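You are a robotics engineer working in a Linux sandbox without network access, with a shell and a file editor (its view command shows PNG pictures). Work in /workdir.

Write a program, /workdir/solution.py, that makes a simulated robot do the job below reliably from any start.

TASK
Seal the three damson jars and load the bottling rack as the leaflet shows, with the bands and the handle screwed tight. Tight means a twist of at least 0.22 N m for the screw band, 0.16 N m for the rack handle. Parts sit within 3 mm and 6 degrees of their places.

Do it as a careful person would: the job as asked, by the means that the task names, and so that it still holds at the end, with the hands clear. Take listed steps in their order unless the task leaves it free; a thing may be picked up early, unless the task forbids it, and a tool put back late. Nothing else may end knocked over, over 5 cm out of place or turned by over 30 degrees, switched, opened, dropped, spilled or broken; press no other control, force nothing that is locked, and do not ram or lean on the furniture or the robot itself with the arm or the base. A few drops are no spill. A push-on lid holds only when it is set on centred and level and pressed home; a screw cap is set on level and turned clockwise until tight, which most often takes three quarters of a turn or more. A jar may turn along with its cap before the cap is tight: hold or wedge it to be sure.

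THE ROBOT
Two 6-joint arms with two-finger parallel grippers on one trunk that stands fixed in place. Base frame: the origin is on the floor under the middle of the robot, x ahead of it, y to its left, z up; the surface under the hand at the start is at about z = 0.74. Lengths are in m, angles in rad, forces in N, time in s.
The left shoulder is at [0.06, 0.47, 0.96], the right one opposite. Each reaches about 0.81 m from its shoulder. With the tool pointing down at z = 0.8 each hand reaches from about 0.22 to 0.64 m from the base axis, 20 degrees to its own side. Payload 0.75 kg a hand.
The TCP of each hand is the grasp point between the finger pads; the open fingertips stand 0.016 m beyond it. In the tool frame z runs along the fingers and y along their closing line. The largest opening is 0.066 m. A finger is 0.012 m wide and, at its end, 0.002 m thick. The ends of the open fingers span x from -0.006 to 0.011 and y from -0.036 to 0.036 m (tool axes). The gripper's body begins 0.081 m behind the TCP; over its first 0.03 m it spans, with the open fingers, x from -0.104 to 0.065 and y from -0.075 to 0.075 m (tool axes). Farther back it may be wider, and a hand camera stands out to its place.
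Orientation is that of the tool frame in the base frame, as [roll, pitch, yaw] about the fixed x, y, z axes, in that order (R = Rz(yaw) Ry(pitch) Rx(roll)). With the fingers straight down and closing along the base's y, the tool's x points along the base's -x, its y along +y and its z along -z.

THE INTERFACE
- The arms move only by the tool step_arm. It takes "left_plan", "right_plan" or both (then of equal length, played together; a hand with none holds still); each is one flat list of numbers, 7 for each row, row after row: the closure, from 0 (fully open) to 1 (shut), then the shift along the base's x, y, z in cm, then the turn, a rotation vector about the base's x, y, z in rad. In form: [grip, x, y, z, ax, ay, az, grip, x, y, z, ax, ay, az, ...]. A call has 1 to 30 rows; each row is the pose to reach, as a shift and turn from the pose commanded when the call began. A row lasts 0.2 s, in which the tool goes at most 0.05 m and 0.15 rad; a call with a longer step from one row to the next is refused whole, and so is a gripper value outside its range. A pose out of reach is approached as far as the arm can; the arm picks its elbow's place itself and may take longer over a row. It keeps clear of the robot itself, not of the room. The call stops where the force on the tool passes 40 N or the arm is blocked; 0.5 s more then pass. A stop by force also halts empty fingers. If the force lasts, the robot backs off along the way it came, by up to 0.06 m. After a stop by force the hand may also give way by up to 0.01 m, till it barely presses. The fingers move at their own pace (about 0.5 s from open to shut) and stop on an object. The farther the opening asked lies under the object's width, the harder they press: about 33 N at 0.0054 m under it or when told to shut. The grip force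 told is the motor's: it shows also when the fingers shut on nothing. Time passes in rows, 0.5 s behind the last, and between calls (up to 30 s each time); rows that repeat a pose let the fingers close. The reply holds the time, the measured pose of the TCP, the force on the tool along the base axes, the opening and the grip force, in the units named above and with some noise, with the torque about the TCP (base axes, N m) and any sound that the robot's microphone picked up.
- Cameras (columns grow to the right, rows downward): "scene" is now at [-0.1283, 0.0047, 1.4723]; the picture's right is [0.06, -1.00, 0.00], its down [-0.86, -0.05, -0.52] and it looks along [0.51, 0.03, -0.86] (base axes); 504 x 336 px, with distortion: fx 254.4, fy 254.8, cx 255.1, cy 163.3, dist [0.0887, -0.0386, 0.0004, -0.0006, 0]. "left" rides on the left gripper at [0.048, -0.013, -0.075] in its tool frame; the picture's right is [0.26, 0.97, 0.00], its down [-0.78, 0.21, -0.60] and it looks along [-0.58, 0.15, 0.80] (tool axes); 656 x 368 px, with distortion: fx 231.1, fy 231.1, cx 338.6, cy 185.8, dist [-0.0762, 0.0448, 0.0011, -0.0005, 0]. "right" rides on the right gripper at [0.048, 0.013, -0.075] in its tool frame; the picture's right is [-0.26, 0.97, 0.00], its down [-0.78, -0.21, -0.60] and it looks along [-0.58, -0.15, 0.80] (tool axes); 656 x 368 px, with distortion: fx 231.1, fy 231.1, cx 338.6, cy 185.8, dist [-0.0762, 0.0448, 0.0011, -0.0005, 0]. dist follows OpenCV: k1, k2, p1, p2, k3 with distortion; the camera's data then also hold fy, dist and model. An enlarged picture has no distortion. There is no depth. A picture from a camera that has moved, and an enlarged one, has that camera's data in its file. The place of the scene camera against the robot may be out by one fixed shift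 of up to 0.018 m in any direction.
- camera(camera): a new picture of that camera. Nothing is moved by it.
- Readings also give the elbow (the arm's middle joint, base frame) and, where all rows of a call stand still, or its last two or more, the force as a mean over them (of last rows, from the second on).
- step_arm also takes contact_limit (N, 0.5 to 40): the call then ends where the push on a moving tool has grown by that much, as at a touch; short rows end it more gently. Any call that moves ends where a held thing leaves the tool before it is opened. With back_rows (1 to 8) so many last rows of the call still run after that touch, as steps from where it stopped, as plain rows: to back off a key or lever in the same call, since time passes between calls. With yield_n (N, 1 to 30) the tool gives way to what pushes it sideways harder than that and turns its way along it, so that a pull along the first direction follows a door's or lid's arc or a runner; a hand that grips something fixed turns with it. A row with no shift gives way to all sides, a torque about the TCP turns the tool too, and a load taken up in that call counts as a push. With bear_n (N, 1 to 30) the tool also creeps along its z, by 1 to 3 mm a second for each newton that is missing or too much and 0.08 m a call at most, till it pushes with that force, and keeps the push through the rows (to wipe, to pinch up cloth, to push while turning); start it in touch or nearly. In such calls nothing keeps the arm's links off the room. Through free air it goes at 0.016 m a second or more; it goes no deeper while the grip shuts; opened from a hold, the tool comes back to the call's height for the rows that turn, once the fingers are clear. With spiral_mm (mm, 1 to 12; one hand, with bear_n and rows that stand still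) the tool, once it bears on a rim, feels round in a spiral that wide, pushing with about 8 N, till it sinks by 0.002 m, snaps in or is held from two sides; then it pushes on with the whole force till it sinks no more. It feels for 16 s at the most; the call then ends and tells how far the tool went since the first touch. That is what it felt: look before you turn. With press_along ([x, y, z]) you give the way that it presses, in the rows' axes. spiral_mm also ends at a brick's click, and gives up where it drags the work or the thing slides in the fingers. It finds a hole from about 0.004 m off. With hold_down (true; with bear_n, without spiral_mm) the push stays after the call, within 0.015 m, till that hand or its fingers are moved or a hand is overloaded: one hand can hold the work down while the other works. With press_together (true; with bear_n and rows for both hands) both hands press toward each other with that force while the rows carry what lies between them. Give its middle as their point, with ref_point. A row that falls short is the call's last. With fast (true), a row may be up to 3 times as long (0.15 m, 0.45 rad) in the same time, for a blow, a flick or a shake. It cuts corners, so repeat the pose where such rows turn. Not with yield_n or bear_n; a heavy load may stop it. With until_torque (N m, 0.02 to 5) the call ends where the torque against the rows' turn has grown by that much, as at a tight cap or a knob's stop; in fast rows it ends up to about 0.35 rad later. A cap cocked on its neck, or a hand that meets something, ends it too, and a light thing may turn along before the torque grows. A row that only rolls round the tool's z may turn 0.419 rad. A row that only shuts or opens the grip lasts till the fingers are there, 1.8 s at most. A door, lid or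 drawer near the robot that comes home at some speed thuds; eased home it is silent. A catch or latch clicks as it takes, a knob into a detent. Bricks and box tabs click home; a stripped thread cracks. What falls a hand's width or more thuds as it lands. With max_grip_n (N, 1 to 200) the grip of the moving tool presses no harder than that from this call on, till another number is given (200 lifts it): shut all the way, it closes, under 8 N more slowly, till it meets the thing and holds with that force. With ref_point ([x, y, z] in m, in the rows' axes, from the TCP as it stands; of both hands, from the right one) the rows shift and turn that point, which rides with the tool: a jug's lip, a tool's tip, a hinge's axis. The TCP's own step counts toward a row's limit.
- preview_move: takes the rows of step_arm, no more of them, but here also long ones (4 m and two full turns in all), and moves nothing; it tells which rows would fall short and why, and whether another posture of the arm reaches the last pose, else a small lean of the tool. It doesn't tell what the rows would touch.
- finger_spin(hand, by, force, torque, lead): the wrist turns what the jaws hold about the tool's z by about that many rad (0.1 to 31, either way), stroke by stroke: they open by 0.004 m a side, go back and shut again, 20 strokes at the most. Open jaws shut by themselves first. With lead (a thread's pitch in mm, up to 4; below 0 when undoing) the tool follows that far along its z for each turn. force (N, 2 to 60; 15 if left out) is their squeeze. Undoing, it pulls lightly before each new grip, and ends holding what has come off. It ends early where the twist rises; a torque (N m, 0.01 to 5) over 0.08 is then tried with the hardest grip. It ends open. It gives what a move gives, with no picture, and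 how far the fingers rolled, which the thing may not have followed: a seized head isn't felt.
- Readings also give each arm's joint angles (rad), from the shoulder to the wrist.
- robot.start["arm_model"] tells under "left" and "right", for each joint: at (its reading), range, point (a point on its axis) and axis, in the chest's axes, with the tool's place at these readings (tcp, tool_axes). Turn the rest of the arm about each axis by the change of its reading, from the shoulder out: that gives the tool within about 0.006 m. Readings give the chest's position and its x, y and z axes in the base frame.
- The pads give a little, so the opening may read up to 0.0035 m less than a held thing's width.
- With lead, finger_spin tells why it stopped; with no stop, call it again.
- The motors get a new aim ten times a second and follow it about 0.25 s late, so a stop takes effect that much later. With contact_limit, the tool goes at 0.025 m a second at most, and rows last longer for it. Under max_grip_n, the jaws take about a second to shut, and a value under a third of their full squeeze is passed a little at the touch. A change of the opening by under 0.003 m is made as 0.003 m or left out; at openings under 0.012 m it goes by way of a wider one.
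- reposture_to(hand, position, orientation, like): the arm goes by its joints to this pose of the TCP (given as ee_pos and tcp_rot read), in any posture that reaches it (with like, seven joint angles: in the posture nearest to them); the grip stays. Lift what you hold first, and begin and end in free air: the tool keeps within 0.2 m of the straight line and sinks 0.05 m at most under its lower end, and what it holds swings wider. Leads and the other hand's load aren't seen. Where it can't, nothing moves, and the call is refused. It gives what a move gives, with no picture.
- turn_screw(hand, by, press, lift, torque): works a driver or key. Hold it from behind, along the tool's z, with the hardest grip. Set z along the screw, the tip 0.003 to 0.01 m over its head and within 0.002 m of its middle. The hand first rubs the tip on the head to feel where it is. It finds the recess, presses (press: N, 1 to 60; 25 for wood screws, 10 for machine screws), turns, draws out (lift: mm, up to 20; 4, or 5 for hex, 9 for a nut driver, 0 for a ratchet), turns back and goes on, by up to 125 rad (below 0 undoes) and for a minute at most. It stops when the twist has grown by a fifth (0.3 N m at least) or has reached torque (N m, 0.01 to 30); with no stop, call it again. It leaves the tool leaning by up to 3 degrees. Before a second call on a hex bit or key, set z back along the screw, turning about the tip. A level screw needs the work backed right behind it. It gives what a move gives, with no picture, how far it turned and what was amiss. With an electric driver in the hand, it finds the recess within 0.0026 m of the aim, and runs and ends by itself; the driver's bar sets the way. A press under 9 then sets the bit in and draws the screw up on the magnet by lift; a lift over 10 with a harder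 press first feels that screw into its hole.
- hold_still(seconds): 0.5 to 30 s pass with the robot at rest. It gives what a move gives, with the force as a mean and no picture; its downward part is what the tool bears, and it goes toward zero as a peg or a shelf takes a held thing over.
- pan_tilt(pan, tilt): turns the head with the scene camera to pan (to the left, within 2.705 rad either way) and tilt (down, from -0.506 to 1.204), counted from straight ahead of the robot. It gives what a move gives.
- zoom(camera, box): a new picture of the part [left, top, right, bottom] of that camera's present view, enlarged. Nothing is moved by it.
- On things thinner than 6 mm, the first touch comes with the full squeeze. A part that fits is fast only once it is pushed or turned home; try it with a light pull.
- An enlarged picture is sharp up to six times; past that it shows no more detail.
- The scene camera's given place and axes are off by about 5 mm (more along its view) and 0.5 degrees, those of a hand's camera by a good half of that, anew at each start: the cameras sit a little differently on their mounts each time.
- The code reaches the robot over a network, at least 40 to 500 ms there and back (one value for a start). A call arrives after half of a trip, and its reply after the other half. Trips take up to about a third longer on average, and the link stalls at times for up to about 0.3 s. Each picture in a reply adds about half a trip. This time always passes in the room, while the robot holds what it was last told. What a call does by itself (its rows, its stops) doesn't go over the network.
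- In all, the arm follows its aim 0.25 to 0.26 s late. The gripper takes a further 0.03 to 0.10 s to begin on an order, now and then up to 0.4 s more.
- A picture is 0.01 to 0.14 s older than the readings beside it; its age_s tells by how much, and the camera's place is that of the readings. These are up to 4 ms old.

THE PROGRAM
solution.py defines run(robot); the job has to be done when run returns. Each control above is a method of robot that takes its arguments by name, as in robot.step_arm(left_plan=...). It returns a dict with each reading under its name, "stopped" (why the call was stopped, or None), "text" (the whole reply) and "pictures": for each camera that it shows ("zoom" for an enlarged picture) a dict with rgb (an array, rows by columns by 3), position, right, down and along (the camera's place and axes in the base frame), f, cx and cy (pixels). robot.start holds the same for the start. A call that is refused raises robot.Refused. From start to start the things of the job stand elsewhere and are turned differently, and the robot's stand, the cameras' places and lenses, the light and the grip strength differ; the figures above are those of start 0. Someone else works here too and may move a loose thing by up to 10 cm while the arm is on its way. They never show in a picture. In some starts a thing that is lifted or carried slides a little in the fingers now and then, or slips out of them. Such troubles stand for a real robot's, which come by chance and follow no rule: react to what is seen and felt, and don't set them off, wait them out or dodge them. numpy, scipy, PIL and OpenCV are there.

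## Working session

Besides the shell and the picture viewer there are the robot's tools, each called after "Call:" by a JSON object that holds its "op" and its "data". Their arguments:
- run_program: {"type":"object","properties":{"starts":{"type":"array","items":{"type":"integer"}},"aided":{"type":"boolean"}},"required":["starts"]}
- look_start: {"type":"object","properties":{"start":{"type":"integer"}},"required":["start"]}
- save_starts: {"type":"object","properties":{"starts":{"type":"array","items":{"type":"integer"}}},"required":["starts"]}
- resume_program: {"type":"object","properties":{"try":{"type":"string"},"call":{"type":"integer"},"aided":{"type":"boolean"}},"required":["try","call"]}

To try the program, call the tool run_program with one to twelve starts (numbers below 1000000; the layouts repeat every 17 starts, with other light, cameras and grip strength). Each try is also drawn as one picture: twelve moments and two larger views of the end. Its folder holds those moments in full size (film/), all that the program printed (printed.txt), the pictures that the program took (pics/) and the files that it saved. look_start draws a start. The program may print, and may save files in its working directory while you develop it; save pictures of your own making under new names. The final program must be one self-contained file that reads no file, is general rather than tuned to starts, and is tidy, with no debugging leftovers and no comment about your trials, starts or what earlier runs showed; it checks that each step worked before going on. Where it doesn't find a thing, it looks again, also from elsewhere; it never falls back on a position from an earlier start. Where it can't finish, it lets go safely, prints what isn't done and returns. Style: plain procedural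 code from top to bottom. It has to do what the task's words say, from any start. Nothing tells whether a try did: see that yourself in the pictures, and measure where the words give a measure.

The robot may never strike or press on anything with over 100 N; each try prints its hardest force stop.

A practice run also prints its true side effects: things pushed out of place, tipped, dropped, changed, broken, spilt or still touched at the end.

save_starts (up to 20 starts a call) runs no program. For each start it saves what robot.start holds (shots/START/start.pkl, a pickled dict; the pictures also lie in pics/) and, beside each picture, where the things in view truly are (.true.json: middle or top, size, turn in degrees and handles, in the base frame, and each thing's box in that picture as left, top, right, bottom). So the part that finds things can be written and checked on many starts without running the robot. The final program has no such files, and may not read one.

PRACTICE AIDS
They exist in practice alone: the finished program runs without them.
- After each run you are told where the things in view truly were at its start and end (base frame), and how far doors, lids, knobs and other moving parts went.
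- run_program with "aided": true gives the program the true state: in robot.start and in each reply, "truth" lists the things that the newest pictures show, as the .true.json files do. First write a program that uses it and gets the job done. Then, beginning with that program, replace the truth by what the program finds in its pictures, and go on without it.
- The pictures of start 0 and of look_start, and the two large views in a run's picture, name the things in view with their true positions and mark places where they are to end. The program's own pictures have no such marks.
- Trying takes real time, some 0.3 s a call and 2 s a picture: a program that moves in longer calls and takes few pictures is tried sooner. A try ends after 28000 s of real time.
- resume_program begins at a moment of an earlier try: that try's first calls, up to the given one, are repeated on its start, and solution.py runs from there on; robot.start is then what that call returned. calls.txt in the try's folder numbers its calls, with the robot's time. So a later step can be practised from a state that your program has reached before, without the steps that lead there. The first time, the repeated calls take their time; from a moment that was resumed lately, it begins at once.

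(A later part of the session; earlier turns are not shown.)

```bash
cd /workdir && ls -la . src dev tmp | head -120 && cat build.sh && wc -l src/*.py
```

```text
.:
total 140
drwxr-xr-x 11 agent agent  4096 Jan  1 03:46 .
drwxr-xr-x 22 root  root   4096 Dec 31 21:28 ..
drwxr-xr-x  2 agent agent  4096 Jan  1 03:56 __pycache__
drwxr-xr-x  4 agent agent  4096 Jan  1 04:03 bak
-rwxr-xr-x  1 agent agent   579 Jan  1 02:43 build.sh
drwxr-xr-x  2 agent agent  4096 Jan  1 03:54 dev
drwxr-xr-x  2 agent agent  4096 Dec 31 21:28 pics
drwxr-xr-x 50 agent agent  4096 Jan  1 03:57 runs
drwxr-xr-x 39 agent agent  4096 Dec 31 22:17 shots
-rw-r--r--  1 agent agent 81942 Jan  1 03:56 solution.py
drwxr-xr-x  2 agent agent  4096 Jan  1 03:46 src
drwxr-xr-x  3 agent agent  4096 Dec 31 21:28 start0
drwxr-xr-x  2 agent agent  4096 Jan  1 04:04 tmp

dev:
total 80
drwxr-xr-x  2 agent agent 4096 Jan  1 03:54 .
drwxr-xr-x 11 agent agent 4096 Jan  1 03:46 ..
-rw-r--r--  1 agent agent  895 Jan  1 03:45 data.py
-rw-r--r--  1 agent agent 6938 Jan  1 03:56 dbg.py
-rw-r--r--  1 agent agent  864 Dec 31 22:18 e0.py
-rw-r--r--  1 agent agent 2489 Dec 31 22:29 fit0.py
-rw-r--r--  1 agent agent 2650 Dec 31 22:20 kin.py
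-rw-r--r--  1 agent agent 1711 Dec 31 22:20 t1.py
-rw-r--r--  1 agent agent 1664 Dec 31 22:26 t2.py
-rw-r--r--  1 agent agent 1946 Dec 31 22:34 t3.py
-rw-r--r--  1 agent agent 1680 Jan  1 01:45 t4.py
-rw-r--r--  1 agent agent 5393 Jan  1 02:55 t5.py
-rw-r--r--  1 agent agent  872 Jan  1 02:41 t6.py
-rw-r--r--  1 agent agent 1207 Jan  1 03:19 t7.py
-rw-r--r--  1 agent agent 1097 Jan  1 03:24 t8.py
-rw-r--r--  1 agent agent  227 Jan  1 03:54 t9.py
-rw-r--r--  1 agent agent 2945 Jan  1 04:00 vis.py
-rw-r--r--  1 agent agent 2084 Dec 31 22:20 x.py

src:
total 104
drwxr-xr-x  2 agent agent  4096 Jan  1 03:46 .
drwxr-xr-x 11 agent agent  4096 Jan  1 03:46 ..
-rw-r--r--  1 agent agent  6238 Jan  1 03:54 a_core.py
-rw-r--r--  1 agent agent 16269 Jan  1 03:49 c_vision.py
-rw-r--r--  1 agent agent  7378 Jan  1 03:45 d_motion.py
-rw-r--r--  1 agent agent  6500 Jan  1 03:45 e_space.py
-rw-r--r--  1 agent agent 10102 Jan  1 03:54 f_look.py
-rw-r--r--  1 agent agent 18806 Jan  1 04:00 g_find.py
-rw-r--r--  1 agent agent 13067 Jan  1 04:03 h_plan.py
-rw-r--r--  1 agent agent  4971 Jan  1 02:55 i_hands.py

tmp:
total 11616
drwxr-xr-x  2 agent agent    4096 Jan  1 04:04 .
drwxr-xr-x 11 agent agent    4096 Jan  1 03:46 ..
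-rw-r--r--  1 agent agent  952141 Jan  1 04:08 a.png
-rw-r--r--  1 agent agent     618 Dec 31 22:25 an1.py
-rw-r--r--  1 agent agent    1094 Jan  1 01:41 an10.py
-rw-r--r--  1 agent agent     497 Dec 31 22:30 an2.py
-rw-r--r--  1 agent agent     593 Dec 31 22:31 an3.py
-rw-r--r--  1 agent agent    1792 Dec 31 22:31 an4.py
-rw-r--r--  1 agent agent     572 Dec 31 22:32 an5.py
-rw-r--r--  1 agent agent    1434 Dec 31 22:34 an6.py
-rw-r--r--  1 agent agent    1049 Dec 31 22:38 an7.py
-rw-r--r--  1 agent agent    1945 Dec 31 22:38 an8.py
-rw-r--r--  1 agent agent    1439 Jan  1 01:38 an9.py
-rw-r--r--  1 agent agent 1770211 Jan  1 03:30 b.png
-rw-r--r--  1 agent agent    2284 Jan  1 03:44 c1.py
-rw-r--r--  1 agent agent  178183 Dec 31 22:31 cal.pkl
-rw-r--r--  1 agent agent     334 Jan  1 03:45 d1.py
-rw-r--r--  1 agent agent    1097 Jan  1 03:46 d2.py
-rw-r--r--  1 agent agent    1283 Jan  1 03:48 d3.py
-rw-r--r--  1 agent agent     919 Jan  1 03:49 d4.py
-rw-r--r--  1 agent agent     965 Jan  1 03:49 d5.py
-rw-r--r--  1 agent agent    1240 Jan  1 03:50 d6.py
-rw-r--r--  1 agent agent     741 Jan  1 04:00 d7.py
-rw-r--r--  1 agent agent    2113 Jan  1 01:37 dims.py
-rw-r--r--  1 agent agent     946 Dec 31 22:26 dump.py
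-rw-r--r--  1 agent agent     583 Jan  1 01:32 f1.py
-rw-r--r--  1 agent agent    2666 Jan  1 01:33 f2.py
-rw-r--r--  1 agent agent    2758 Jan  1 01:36 f3.py
-rw-r--r--  1 agent agent     583 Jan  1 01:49 fits.py
-rw-r--r--  1 agent agent    2151 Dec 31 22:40 g1.pkl
-rw-r--r--  1 agent agent    1078 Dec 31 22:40 g1.py
-rw-r--r--  1 agent agent     288 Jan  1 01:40 j1.py
-rw-r--r--  1 agent agent     796 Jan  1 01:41 j2.pkl
-rw-r--r--  1 agent agent     850 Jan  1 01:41 j2.py
-rw-r--r--  1 agent agent    2243 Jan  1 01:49 j3.py
-rw-r--r--  1 agent agent    2834 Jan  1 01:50 j4.py
-rw-r--r--  1 agent agent     610 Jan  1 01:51 j5.py
-rw-r--r--  1 agent agent     500 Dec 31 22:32 jar.py
-rw-r--r--  1 agent agent 2770448 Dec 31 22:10 m0.png
-rw-r--r--  1 agent agent 2708007 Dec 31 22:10 m1.png
-rw-r--r--  1 agent agent 2265541 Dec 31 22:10 m2.png
-rw-r--r--  1 agent agent     544 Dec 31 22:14 mont.py
-rw-r--r--  1 agent agent    1008 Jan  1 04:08 o0
-rw-r--r--  1 agent agent    1091 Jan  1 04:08 o1
-rw-r--r--  1 agent agent  443243 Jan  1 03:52 p0.png
-rw-r--r--  1 agent agent  508989 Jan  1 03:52 p1.png
-rw-r--r--  1 agent agent     348 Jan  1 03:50 par.sh
-rw-r--r--  1 agent agent    4335 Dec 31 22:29 rackfit.py
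-rw-r--r--  1 agent agent     446 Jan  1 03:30 s1.py
-rw-r--r--  1 agent agent     253 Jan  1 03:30 s2.py
-rw-r--r--  1 agent agent     510 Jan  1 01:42 top.py
-rw-r--r--  1 agent agent     575 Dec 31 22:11 tr.py
-rw-r--r--  1 agent agent    1195 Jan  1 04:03 w1.py
-rw-r--r--  1 agent agent    1018 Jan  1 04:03 w2.py
-rw-r--r--  1 agent agent   37522 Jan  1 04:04 worlds0.pkl
-rw-r--r--  1 agent agent   37506 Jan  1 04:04 worlds1.pkl
#!/bin/sh
# ./build.sh            -> final solution.py
# [SNAP=file] ./build.sh dev [files] -> with logging (and an experiment's run())
cd /workdir
if [ "$1" = dev ]; then shift; cat src/[a-z]_*.py dev/dbg.py "$@" > solution.py; echo "run = guarded(run)" >> solution.py
  if [ -n "$SNAP" ]; then echo "SNAP = '$(base64 -w0 $SNAP)'" >> solution.py; python3 -c "import pickle,sys;print('resume at call',pickle.load(open('$SNAP','rb'))[2])"; else echo "SNAP = None" >> solution.py; fi
else cat src/[a-z]_*.py > solution.py; fi
python3 -m py_compile solution.py && wc -l solution.py
  180 src/a_core.py
  296 src/c_vision.py
  161 src/d_motion.py
  142 src/e_space.py
  197 src/f_look.py
  357 src/g_find.py
  261 src/h_plan.py
  100 src/i_hands.py
 1694 total
```

```bash
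cd /workdir && cat src/a_core.py src/c_vision.py
```

```text
"""Seal three damson jars and load the bottling rack as the leaflet shows."""
import itertools

import cv2
import numpy as np
from scipy.optimize import least_squares
from scipy.spatial.transform import Rotation

# ---------------------------------------------------------------- geometry

TABLE = 0.74
UP = np.array([0.0, 0.0, 1.0])
EYE = np.eye(3)
DOWN = np.diag([-1.0, 1.0, -1.0])


def norm(v):
    return float(np.linalg.norm(v))


def unit(v):
    return np.asarray(v, float) / max(norm(v), 1e-12)


def cross(a, b):
    return np.array([a[1] * b[2] - a[2] * b[1], a[2] * b[0] - a[0] * b[2], a[0] * b[1] - a[1] * b[0]])


def rx(a):
    c, s = np.cos(a), np.sin(a)
    return np.array([[1, 0, 0], [0, c, -s], [0, s, c]])


def ry(a):
    c, s = np.cos(a), np.sin(a)
    return np.array([[c, 0, s], [0, 1, 0], [-s, 0, c]])


def rz(a):
    c, s = np.cos(a), np.sin(a)
    return np.array([[c, -s, 0], [s, c, 0], [0, 0, 1]])


def turn(v):
    """The rotation matrix of a rotation vector."""
    return cv2.Rodrigues(np.asarray(v, float))[0]


def turn_of(R):
    """The rotation vector of a rotation matrix."""
    return Rotation.from_matrix(R).as_rotvec()


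def angle(a, b):
    return float(np.arctan2(norm(cross(a, b)), np.dot(a, b)))


def swing(a, b):
    """The smallest rotation that takes direction a to direction b."""
    axis = cross(a, b)
    if norm(axis) < 1e-9:
        axis = cross(a, [0.6, 0.7, 0.3])
    return turn(unit(axis) * angle(a, b))


def heading(a):
    return np.array([np.cos(a), np.sin(a), 0.0])


def compose(a, b):
    """Poses are (position, rotation) pairs; this is pose b, given in frame a, in a's own frame of reference."""
    return a[0] + a[1] @ b[0], a[1] @ b[1]


def invert(a):
    return -a[1].T @ a[0], a[1].T


def shifted(a, d):
    return a[0] + d, a[1]


# ---------------------------------------------------------------- the arms' kinematics

SIDE = {"left": -1, "right": 1}
OTHER = {"left": "right", "right": "left"}
SHOULDER = {hand: np.array([0.06, -0.47 * s, 0.96]) for hand, s in SIDE.items()}
UPPER_ARM = np.array([0.05955, 0.0, 0.3])
FOREARM = 0.3
WRIST_TO_TCP = 0.1997
LINK_TO_TOOL = np.array([[0, 0, 1.0], [0, 1, 0], [-1, 0, 0]])
# Joint ranges that are used: the elbow stays bent and the wrist stays away from its straight, singular posture.
JOINT_MIN = np.array([-1.2, -1.1, 0.42, -2.9, 0.28, -2.97])
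JOINT_MAX = np.array([1.7, 1.17, 2.9, 2.9, 2.12, 2.97])
MAX_OPENING = 0.066

ARM = {}


def chain(hand, q):
    """The nominal tool pose at joint angles q, with the joints' axes and a point on each."""
    s, base = SIDE[hand], SHOULDER[hand]
    waist = rz(s * q[0])
    upper = waist @ ry(q[1])
    fore = upper @ ry(q[2] - np.pi / 2)
    rolled = fore @ rx(s * q[3])
    palm = rolled @ ry(q[4]) @ rx(s * q[5])
    elbow = base + upper @ UPPER_ARM
    wrist = elbow + FOREARM * fore[:, 0]
    axes = np.array([s * UP, waist[:, 1], waist[:, 1], s * fore[:, 0], rolled[:, 1], s * palm[:, 0]])
    points = np.array([base, base, elbow, wrist, wrist, wrist])
    return wrist + WRIST_TO_TCP * palm[:, 0], palm @ LINK_TO_TOOL, axes, points


def forward(hand, q):
    return chain(hand, q)[:2]


def inverse(hand, pose):
    """Joint angles for a nominal tool pose, or None where it is out of reach."""
    s, palm = SIDE[hand], pose[1] @ LINK_TO_TOOL.T
    w = pose[0] - WRIST_TO_TCP * palm[:, 0] - SHOULDER[hand]
    out, a, d = np.hypot(w[0], w[1]), norm(UPPER_ARM), norm(w)
    if not 0.05 < d < a + FOREARM - 1e-4:
        return None
    kink = np.arctan2(UPPER_ARM[0], UPPER_ARM[2])
    waist = np.arctan2(w[1], w[0])
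    lift = np.arctan2(out, w[2]) - np.arccos((a * a + d * d - FOREARM ** 2) / (2 * a * d)) - kink
    bend = np.pi - np.arccos((a * a + FOREARM ** 2 - d * d) / (2 * a * FOREARM)) + kink
    M = (rz(waist) @ ry(lift + bend - np.pi / 2)).T @ palm
    return np.array([s * waist, lift, bend, s * np.arctan2(M[1, 0], -M[2, 0]),
                     np.arccos(np.clip(M[0, 0], -1, 1)), s * np.arctan2(M[0, 1], M[0, 2])])


def gravity_levers(q):
    """How hard the arm's weight pulls on each joint, as a lever arm in m."""
    pitch = q[1] + q[2] - np.pi / 2
    upper = UPPER_ARM[0] * np.cos(q[1]) + UPPER_ARM[2] * np.sin(q[1])
    palm = 0.03 * (np.cos(pitch) * np.cos(q[4]) - np.sin(pitch) * np.cos(q[3]) * np.sin(q[4]))
    fore = 0.52 * FOREARM * np.cos(pitch) + palm
    twist = -0.03 * np.cos(pitch) * np.sin(q[3]) * np.sin(q[4])
    nod = 0.03 * (np.cos(pitch) * np.cos(q[3]) * np.cos(q[4]) - np.sin(pitch) * np.sin(q[4]))
    return np.array([0.0, 0.83 * upper + fore, fore, twist, nod, 0.0])


# An arm's errors: joint zeros (6), bending under its weight (6), base shift and turn (6), camera shift and turn (6).
ERROR_SPREAD = np.array([0.02, 0.02, 0.02, 0.03, 0.03, 0.04, 1e-6, 0.03, 0.06, 0.1, 0.1, 1e-6,
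                         0.008, 0.008, 0.008, 0.01, 0.01, 0.01, 0.004, 0.004, 0.004, 0.008, 0.008, 0.008])


def camera_pose(hand, q, errors=None):
    """Where a hand's camera truly is when its arm reads q."""
    e = ARM[hand]["errors"] if errors is None else errors
    p, R = forward(hand, q + e[:6] + e[6:12] * gravity_levers(q))
    B = turn(e[15:18])
    flange = SHOULDER[hand] + e[12:15] + B @ (p - SHOULDER[hand]), B @ R
    mount = ARM[hand]["mount"]
    return compose(flange, (mount[0] + e[18:21], turn(e[21:24]) @ mount[1]))


def tool_pose(hand, q=None):
    """Where the fingers truly are when the arm reads q (by default: now)."""
    return compose(camera_pose(hand, ARM[hand]["q"] if q is None else q), ARM[hand]["fingers"])


def joints_for(hand, pose, margin=0.0):
    """The readings at which the fingers truly have this pose, or None where the arm cannot take it."""
    e, mount = ARM[hand]["errors"], ARM[hand]["mount"]
    camera = compose(pose, invert(ARM[hand]["fingers"]))
    p, R = compose(camera, invert((mount[0] + e[18:21], turn(e[21:24]) @ mount[1])))
    B = turn(-e[15:18])
    q = inverse(hand, (SHOULDER[hand] + B @ (p - SHOULDER[hand] - e[12:15]), B @ R))
    if q is None:
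        return None
    q = q - e[:6]
    q = q - e[6:12] * gravity_levers(q)
    q[5] = (q[5] + np.pi) % (2 * np.pi) - np.pi
    return q if (q > JOINT_MIN + margin).all() and (q < JOINT_MAX - margin).all() else None


# ---------------------------------------------------------------- the parts' shapes

def tube(r_out, z0, z1, edges="tbw", r_in=0.0, x=0.0, y=0.0):
    """A tube or cylinder, sizes in mm. Edges that show: t(op) and b(ottom) rims, T and B inner rims, w(all).

    A g among them marks glass, which hides only glass.
    """
    return (x / 1e3, y / 1e3, r_in / 1e3, r_out / 1e3, z0 / 1e3, z1 / 1e3, edges)


CUPS = [0.0662 * heading(np.pi / 2 + k * 2 * np.pi / 3) for k in range(3)]
SHAPE = {
    "rack": [tube(104.6, 0, 4, "t"), tube(13.8, 4, 20, "tw"), tube(3, 20, 34, "tw")]
    + [tube(34.4, 4, 26, "tTw", 31.3, 1e3 * c[0], 1e3 * c[1]) for c in CUPS],
    "jar": [tube(30, 0, 64, "bwg"), tube(26, 64, 84, "g"), tube(20.2, 84, 92, "g"), tube(27.3, 3, 63, "w"),
            tube(23, 63, 81, "")],
    "ring": [tube(26, 0, 2.4, "tbTBw", 21)],
    "lid": [tube(26, 0, 9.2)],
    "band": [tube(30, 0, 21.4, "bBw", 28), tube(30, 21.4, 22.8, "tTB", 20.2)],
    "handle": [tube(13.3, 0, 3.9, "tbBw", 3.3), tube(7.5, 3.9, 95.2, "w"), tube(17, 95.2, 135, "tbTw", 3.5)],
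    "thermometer": [tube(2.5, 0, 85, "w"), tube(21, 85, 98)],
}
# Arcs that show on a jar's glass top: radius, height, from and to which angle off the viewer, darker inside (1) or out.
JAR_ARCS = [(20.0, 84.3, 0, 50, -1), (23.2, 80.7, 0, 150, 1), (26.7, 78.0, 0, 90, 1), (26.4, 80.4, 0, 30, -1),
            (25.9, 83.9, 30, 180, 1), (20.0, 91.9, 70, 180, 1), (20.6, 84.0, 135, 180, 1), (29.3, 65.3, 60, 115, 1)]
HEIGHT = {kind: max(t[5] for t in tubes) for kind, tubes in SHAPE.items()}
RADIUS = {kind: max(t[3] for t in tubes) for kind, tubes in SHAPE.items()}
SIZE = {kind: np.hypot(HEIGHT[kind], RADIUS[kind]) for kind in SHAPE}
# Parts that stand out by their colour are found by their outline in this mix of the log red, green and blue.
TINT = {"ring": np.array([1.0, -1.0, 0.0]), "band": np.array([0.4, 0.6, -1.0]), "jar": np.array([-0.5, -0.4, -0.3])}


def middle(kind, pose):
    return pose[0] + pose[1][:, 2] * HEIGHT[kind] / 2


def opaque(kind):
    return [t for t in SHAPE[kind] if "g" not in t[6]]


def hidden(eye, points, tubes, slack=0.0003):
    """Which of the points lie behind one of the tubes, seen from eye (all in the tubes' frame)."""
    ray, out = points - eye, np.zeros(len(points), bool)
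    a = ray[:, 0] ** 2 + ray[:, 1] ** 2 + 1e-18
    dz = np.where(np.abs(ray[:, 2]) < 1e-9, 1e-9, ray[:, 2])
    for x, y, r_in, r_out, z0, z1, _ in tubes:
        ox, oy = eye[0] - x, eye[1] - y
        b, c = ray[:, 0] * ox + ray[:, 1] * oy, ox * ox + oy * oy
        t0, t1 = (z0 + slack - eye[2]) / dz, (z1 - slack - eye[2]) / dz
        square = b * b - a * (c - (r_out - slack) ** 2)
        root = np.sqrt(np.maximum(square, 0))
        enter = np.maximum(np.maximum(np.minimum(t0, t1), 0), (-b - root) / a)
        leave = np.minimum(np.minimum(np.maximum(t0, t1), 1), (-b + root) / a)
        hit = (square > 0) & (enter < leave)
        if r_in > 0:
            square = b * b - a * (c - (r_in + slack) ** 2)
            root = np.sqrt(np.maximum(square, 0))
            hit &= ~((square > 0) & ((-b - root) / a <= enter) & ((-b + root) / a >= leave))
        out |= hit
    return out


def outline(kind, pose, eye, step):
    """Points on the part's visible edges, a step apart, with their tangents and outward directions."""
    eye, layers = pose[1].T @ (eye - pose[0]), {}
    for x, y, r_in, r_out, z0, z1, edges in SHAPE[kind]:
        found = layers.setdefault("g" in edges, [np.zeros((0, 9))])
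        for mark, r, z, cap, wall in (("t", r_out, z1, 1, 1), ("b", r_out, z0, -1, 1),
                                      ("T", r_in, z1, 1, -1), ("B", r_in, z0, -1, -1)):
            if mark in edges:
                a = np.linspace(0, 2 * np.pi, max(8, int(2 * np.pi * r / step)), endpoint=False)
                radial = np.stack([np.cos(a), np.sin(a), 0 * a], 1)
                P = [x, y, z] + r * radial
                rim = np.hstack([P, radial[:, [1, 0, 2]] * [-1, 1, 0], wall * radial + cap * UP])
                if kind in TINT:
                    rim = rim[cap * (eye[2] - z) * wall * ((eye - P) * radial).sum(1) < 0]
                found.append(rim)
        off = np.hypot(eye[0] - x, eye[1] - y)
        if "w" in edges and off > r_out:
            n = max(1, int((z1 - z0) / step))
            heights = np.outer(z0 + (z1 - z0) * (np.arange(n) + 0.5) / n, UP)
            for sign in (-1, 1):
                radial = heading(np.arctan2(eye[1] - y, eye[0] - x) + sign * np.arccos(r_out / off))
                found.append(np.hstack([[x, y, 0] + r_out * radial + heights, np.tile(np.r_[UP, radial], (n, 1))]))
    layers = {glass: np.vstack(found) for glass, found in layers.items()}
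    found = [P[~hidden(eye, P[:, :3], SHAPE[kind] if glass else opaque(kind))] for glass, P in layers.items()]
    for r, z, start, end, sign in JAR_ARCS if kind == "jar" else ():
        a = np.arange(np.radians(start), np.radians(end), 700 * step / r) + 350 * step / r
        a = np.arctan2(eye[1], eye[0]) + np.r_[a, -a]
        radial = np.stack([np.cos(a), np.sin(a), 0 * a], 1)
        found.append(np.hstack([(r * radial + z * UP) / 1e3, radial[:, [1, 0, 2]] * [-1, 1, 0], sign * radial]))
    found = np.vstack(found)
    return pose[0] + found[:, :3] @ pose[1].T, found[:, 3:6] @ pose[1].T, found[:, 6:] @ pose[1].T


# ---------------------------------------------------------------- pictures

def project(view, points):
    X = (np.asarray(points) - view["pose"][0]) @ view["pose"][1]
    depth = np.maximum(X[..., 2], 1e-3)
    x, y = X[..., 0] / depth, X[..., 1] / depth
    if view["dist"] is not None:
        k1, k2, p1, p2, k3 = view["dist"]
        r2 = np.minimum(x * x + y * y, 4.0)
        k = 1 + r2 * (k1 + r2 * (k2 + r2 * k3))
        x, y = x * k + 2 * p1 * x * y + p2 * (r2 + 2 * x * x), y * k + p1 * (r2 + 2 * y * y) + 2 * p2 * x * y
    return np.stack([view["cx"] + view["fx"] * x, view["cy"] + view["fy"] * y], -1)


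def read_view(picture):
    """A picture with its camera's data as read; "log" is its smoothed logarithm, "mask" what is not to be used."""
    u, _, vt = np.linalg.svd(np.stack([picture["right"], picture["down"], picture["along"]], 1))
    rgb = np.asarray(picture["rgb"])
    return {"rgb": rgb, "log": cv2.GaussianBlur(np.log(rgb.astype(np.float32) + 20), (0, 0), 0.8),
            "pose": (np.array(picture["position"], float), u @ vt), "mask": np.zeros(rgb.shape[:2], bool),
            "fx": picture["f"], "fy": picture.get("fy", picture["f"]), "cx": picture["cx"], "cy": picture["cy"],
            "dist": picture.get("dist")}


def in_view(view, pixels, border=3):
    rows, cols = view["mask"].shape
    u, v = pixels[..., 0], pixels[..., 1]
    inside = (u > border) & (u < cols - 1 - border) & (v > border) & (v < rows - 1 - border)
    inside[inside] = ~view["mask"][v[inside].astype(int), u[inside].astype(int)]
    return inside


def pixel_size(view, point):
    """The length in m that one pixel covers at a point."""
    return max(0.03, (point - view["pose"][0]) @ view["pose"][1][:, 2]) / view["fx"]


def sample(image, pixels):
    pixels = pixels.astype(np.float32)
    return cv2.remap(image, pixels[..., 0], pixels[..., 1], cv2.INTER_LINEAR, borderMode=cv2.BORDER_REPLICATE)


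def image_edges(view, P, tangent, outward):
    """Pixels of edge points, and the edges' outward normals in the picture."""
    p = project(view, P)
    along = project(view, P + 1e-4 * tangent) - p
    n = along[:, ::-1] * [1, -1] / (np.linalg.norm(along, axis=1)[:, None] + 1e-12)
    n *= np.where(((project(view, P + 1e-4 * outward) - p) * n).sum(1) < 0, -1, 1)[:, None]
    return p, n


def seen_edges(view, kind, pose, covers=(), spacing=5.0):
    """A part's edge points that no other part (covers: kind and pose) hides, with their pixels and normals."""
    eye = view["pose"][0]
    P, tangent, outward = outline(kind, pose, eye, max(spacing * pixel_size(view, pose[0]), 0.0008))
    keep = (P - eye) @ view["pose"][1][:, 2] > 0.02
    for other, (p, R) in covers:
        keep &= ~hidden(R.T @ (eye - p), (P - p) @ R, opaque(other), -0.0003)
    return (P[keep],) + image_edges(view, P[keep], tangent[keep], outward[keep])


def nearest_edges(view, tint, p, n, reach):
    """For each pixel, the offset along its normal to the best edge within about reach pixels, and that edge's weight."""
    step = max(0.5, reach / 6)
    s = np.arange(-np.ceil(2 * reach / step) - 2, np.ceil(2 * reach / step) + 2.5) * step
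    line = p[:, None] + s[:, None] * n[:, None]
    side = (n[:, ::-1] * [1, -1])[:, None]
    profile = sum(sample(view["log"], line + k * side) for k in (-1.2, 0, 1.2)) / 3
    rise = (profile[:, 2:] - profile[:, :-2]) / min(2 * step, 2.5)
    g = np.linalg.norm(rise, axis=2) if tint is None else np.maximum(-rise @ tint, 0) * 1.5
    peaks = (g[:, 1:-1] > g[:, :-2]) & (g[:, 1:-1] >= g[:, 2:])
    score = np.sqrt(np.minimum(g[:, 1:-1], 0.3)) * peaks * np.exp(-0.5 * (s[2:-2] / reach) ** 2)
    i, rows = score.argmax(1) + 1, np.arange(len(g))
    a, b, c = g[rows, i - 1], g[rows, i], g[rows, i + 1]
    real = score.max(1) > 0
    offset = s[i + 1] + step * 0.5 * (a - c) / np.minimum(a - 2 * b + c, -1e-9) * real
    return offset, np.clip((b - 0.012) / 0.05, 0, 1) * real


def edge_field(view, tint, blur):
    """Two images that tell each pixel's edge direction, weighted by how distinct the edge is."""
    key = (None if tint is None else tuple(tint), round(blur, 1))
    if key not in view:
        image = view["log"] if tint is None else (view["log"] @ tint.astype(np.float32))[..., None]
        gy, gx = np.gradient(image, axis=(0, 1))
        xx, yy, xy = (gx * gx).sum(2), (gy * gy).sum(2), (gx * gy).sum(2)
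        if tint is None:
            shading = sum(np.square(cv2.GaussianBlur(g, (0, 0), 3)).sum(2) for g in (gx, gy))
            field = np.dstack([xx - yy, 2 * xy]) / (xx + yy + 3 * shading + 0.04 ** 2)[..., None]
        else:
            field = -np.dstack([gx, gy]) / np.sqrt(xx + yy + 0.08 ** 2)[..., None]
        field[view["mask"]] = 0
        field[[0, -1]] = field[:, [0, -1]] = 0
        view[key] = cv2.GaussianBlur(field.astype(np.float32), (0, 0), blur)
    return view[key]


def edge_match(view, tint, pixels, n, blur):
    """How well edges with normals n lie on the picture's edges, summed, for each row of their pixels."""
    if tint is None:
        n = np.stack([n[:, 0] ** 2 - n[:, 1] ** 2, 2 * n[:, 0] * n[:, 1]], 1)
    return np.einsum("spk,pk->s", sample(edge_field(view, tint, blur), pixels), n)


def moved(pose, centre, motion):
    """The pose after a motion: a shift and a rotation vector about centre."""
    R = turn(motion[3:])
    return centre + motion[:3] + R @ (pose[0] - centre), R @ pose[1]


def match_shifts(view, parts, shifts, stride, covers, spacing=8.0):
    """How well the parts' edges lie on the picture's after each of the shifts, which are a stride (pixels) apart."""
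    score, count = np.zeros(len(shifts)), 1
    for i, (kind, pose) in enumerate(parts):
        P, p, n = seen_edges(view, kind, pose, list(covers) + parts[:i] + parts[i + 1:], spacing)
        if len(p):
            flow = (project(view, P + 1e-3 * EYE[:, None]) - p).reshape(3, -1) / 1e-3
            score += edge_match(view, TINT.get(kind), p + (shifts @ flow).reshape(len(shifts), -1, 2), n, 0.6 * stride)
            count += len(p)
    return score / count


def slide(view, parts, centre, spread, motion, reach, depth, covers, rolls):
    """Search a grid around motion, reach across the line of sight and depth along it, for the best matches of edges."""
    size, (eye, axes), now = pixel_size(view, centre), view["pose"], centre + motion[:3]
    stride = max(0.7, reach / size / 11)
    steps = np.arange(-np.ceil(reach / size / stride), np.ceil(reach / size / stride) + 1) * stride
    ray, freedom = unit(now - eye), np.diag(np.square(spread[:3]))
    to_pixels = (project(view, now + 1e-3 * EYE) - project(view, now)).T / 1e-3
    across = freedom @ to_pixels.T @ np.linalg.inv(to_pixels @ freedom @ to_pixels.T)
    depths = np.linspace(-depth, depth, 5) if depth > 2 * stride * size else [0.0]
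    grid = np.stack(np.meshgrid(steps, steps, depths), -1).reshape(-1, 3) @ np.vstack([across.T, ray])
    peaks = []
    for roll in rolls:
        trial = np.r_[motion[:3], turn_of(turn(roll * (UP if spread[3] < spread[5] else ray)) @ turn(motion[3:]))]
        score = match_shifts(view, [(kind, moved(pose, centre, trial)) for kind, pose in parts], grid, stride, covers)
        score *= np.exp(-0.01 * np.square((motion[:3] + grid) / spread[:3]).sum(1))
        for _ in range(3):
            i = score.argmax()
            peaks.append((score[i], trial + np.r_[grid[i], 0, 0, 0]))
            apart = grid - grid[i]
            score[np.linalg.norm(apart - 0.8 * np.outer(apart @ ray, ray), axis=1) < 2.2 * stride * size] = -1
    peaks.sort(key=lambda peak: -peak[0])
    return [motion for score, motion in peaks[:4] if score >= min(0.7 * peaks[0][0], peaks[0][0])]


def refine(edges_at, centre, spread, motion, reach):
    """Least squares for the motion that lays edges on the pictures'.

    edges_at(motion) lists (view, tint, points, pixels, normals); spread is the prior's (3 m, 3 rad); reach is in m.
    """
    prior, motion = np.diag(1 / np.square(spread)), np.array(motion, float)
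    fit = {"motion": motion, "good": 0.0, "count": 0, "info": 0 * prior}
    for wide in list(reach * 0.75 ** np.arange(max(2, int(np.log(reach / 0.0002) / 0.29)))) + [0]:
        rows = []
        for view, tint, P, p, n in edges_at(motion):
            keep = in_view(view, p)
            if keep.any():
                P, p, n, size = P[keep], p[keep], n[keep], pixel_size(view, centre)
                floor = max(1.0, 0.0003 / size)
                width = max(floor, wide / size)
                offset, weight = nearest_edges(view, tint, p, n, width)
                J = np.stack([((project(view, P + 1e-4 * d) - p) * n).sum(1) for d in EYE], 1) / 1e-4
                J = np.hstack([J, np.cross(P - centre - motion[:3], J)])
                rows.append(np.column_stack([J / width, offset / width, weight, np.full(len(P), width / floor)]))
        if not rows:
            return fit
        rows = np.vstack(rows)
        J, offset, weight, step = rows[:, :6], rows[:, 6], rows[:, 7], np.zeros(6)
        trust = min(1.0, 60 / len(rows)) / 0.4 ** 2
        for _ in range(4):
            w = trust * weight / (1 + ((offset - J @ step) / 0.5) ** 2)
            info = (J * w[:, None]).T @ J
            step = np.linalg.solve(info + prior, J.T @ (w * offset) - prior @ motion)
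        motion = np.r_[motion[:3] + step[:3], turn_of(turn(step[3:]) @ turn(motion[3:]))]
        good = float(np.mean((np.abs(offset - J @ step) * rows[:, 8] < 0.9) * np.minimum(1, 2 * weight)))
        fit = {"motion": motion, "good": good, "count": len(rows), "info": info}
    return fit


def align(views, parts, spread, search=0.0, covers=(), reach=0.001, roll=0.0):
    """Fit parts (kind and pose), moving as one body, to the views; fit["pose"] is that of the first part.

    They may be off by search (m) and roll (rad) as a whole, and after that their edges by reach (m).
    """
    centre = middle(*parts[0])

    def edges_at(motion):
        now = [(k, moved(pose, centre, motion)) for k, pose in parts]
        return [(view, TINT.get(k)) + seen_edges(view, k, pose, list(covers) + now[:i] + now[i + 1:])
                for view in views for i, (k, pose) in enumerate(now)]

    starts, spread, rolls = [np.zeros(6)], np.array(spread), np.linspace(-roll, roll, 5 if roll else 1)
    if search:
        depth = min(0.016, 2 / norm(unit(centre - views[0]["pose"][0]) / spread[:3]))
        starts = [slide(views[0], parts, centre, spread, rough, 0.3 * search, 0.6 * depth, covers, 0.3 * rolls)[0]
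                  for rough in slide(views[0], parts, centre, spread, starts[0], search, depth, covers, rolls)]
    fit = max((refine(edges_at, centre, spread, start, max(reach, search / 25)) for start in starts),
              key=lambda fit: fit["good"] * fit["count"] ** 0.3 - 0.02 * norm(fit["motion"] / spread) ** 2)
    fit["pose"], fit["centre"] = moved(parts[0][1], centre, fit["motion"]), centre + fit["motion"][:3]
    return fit
```

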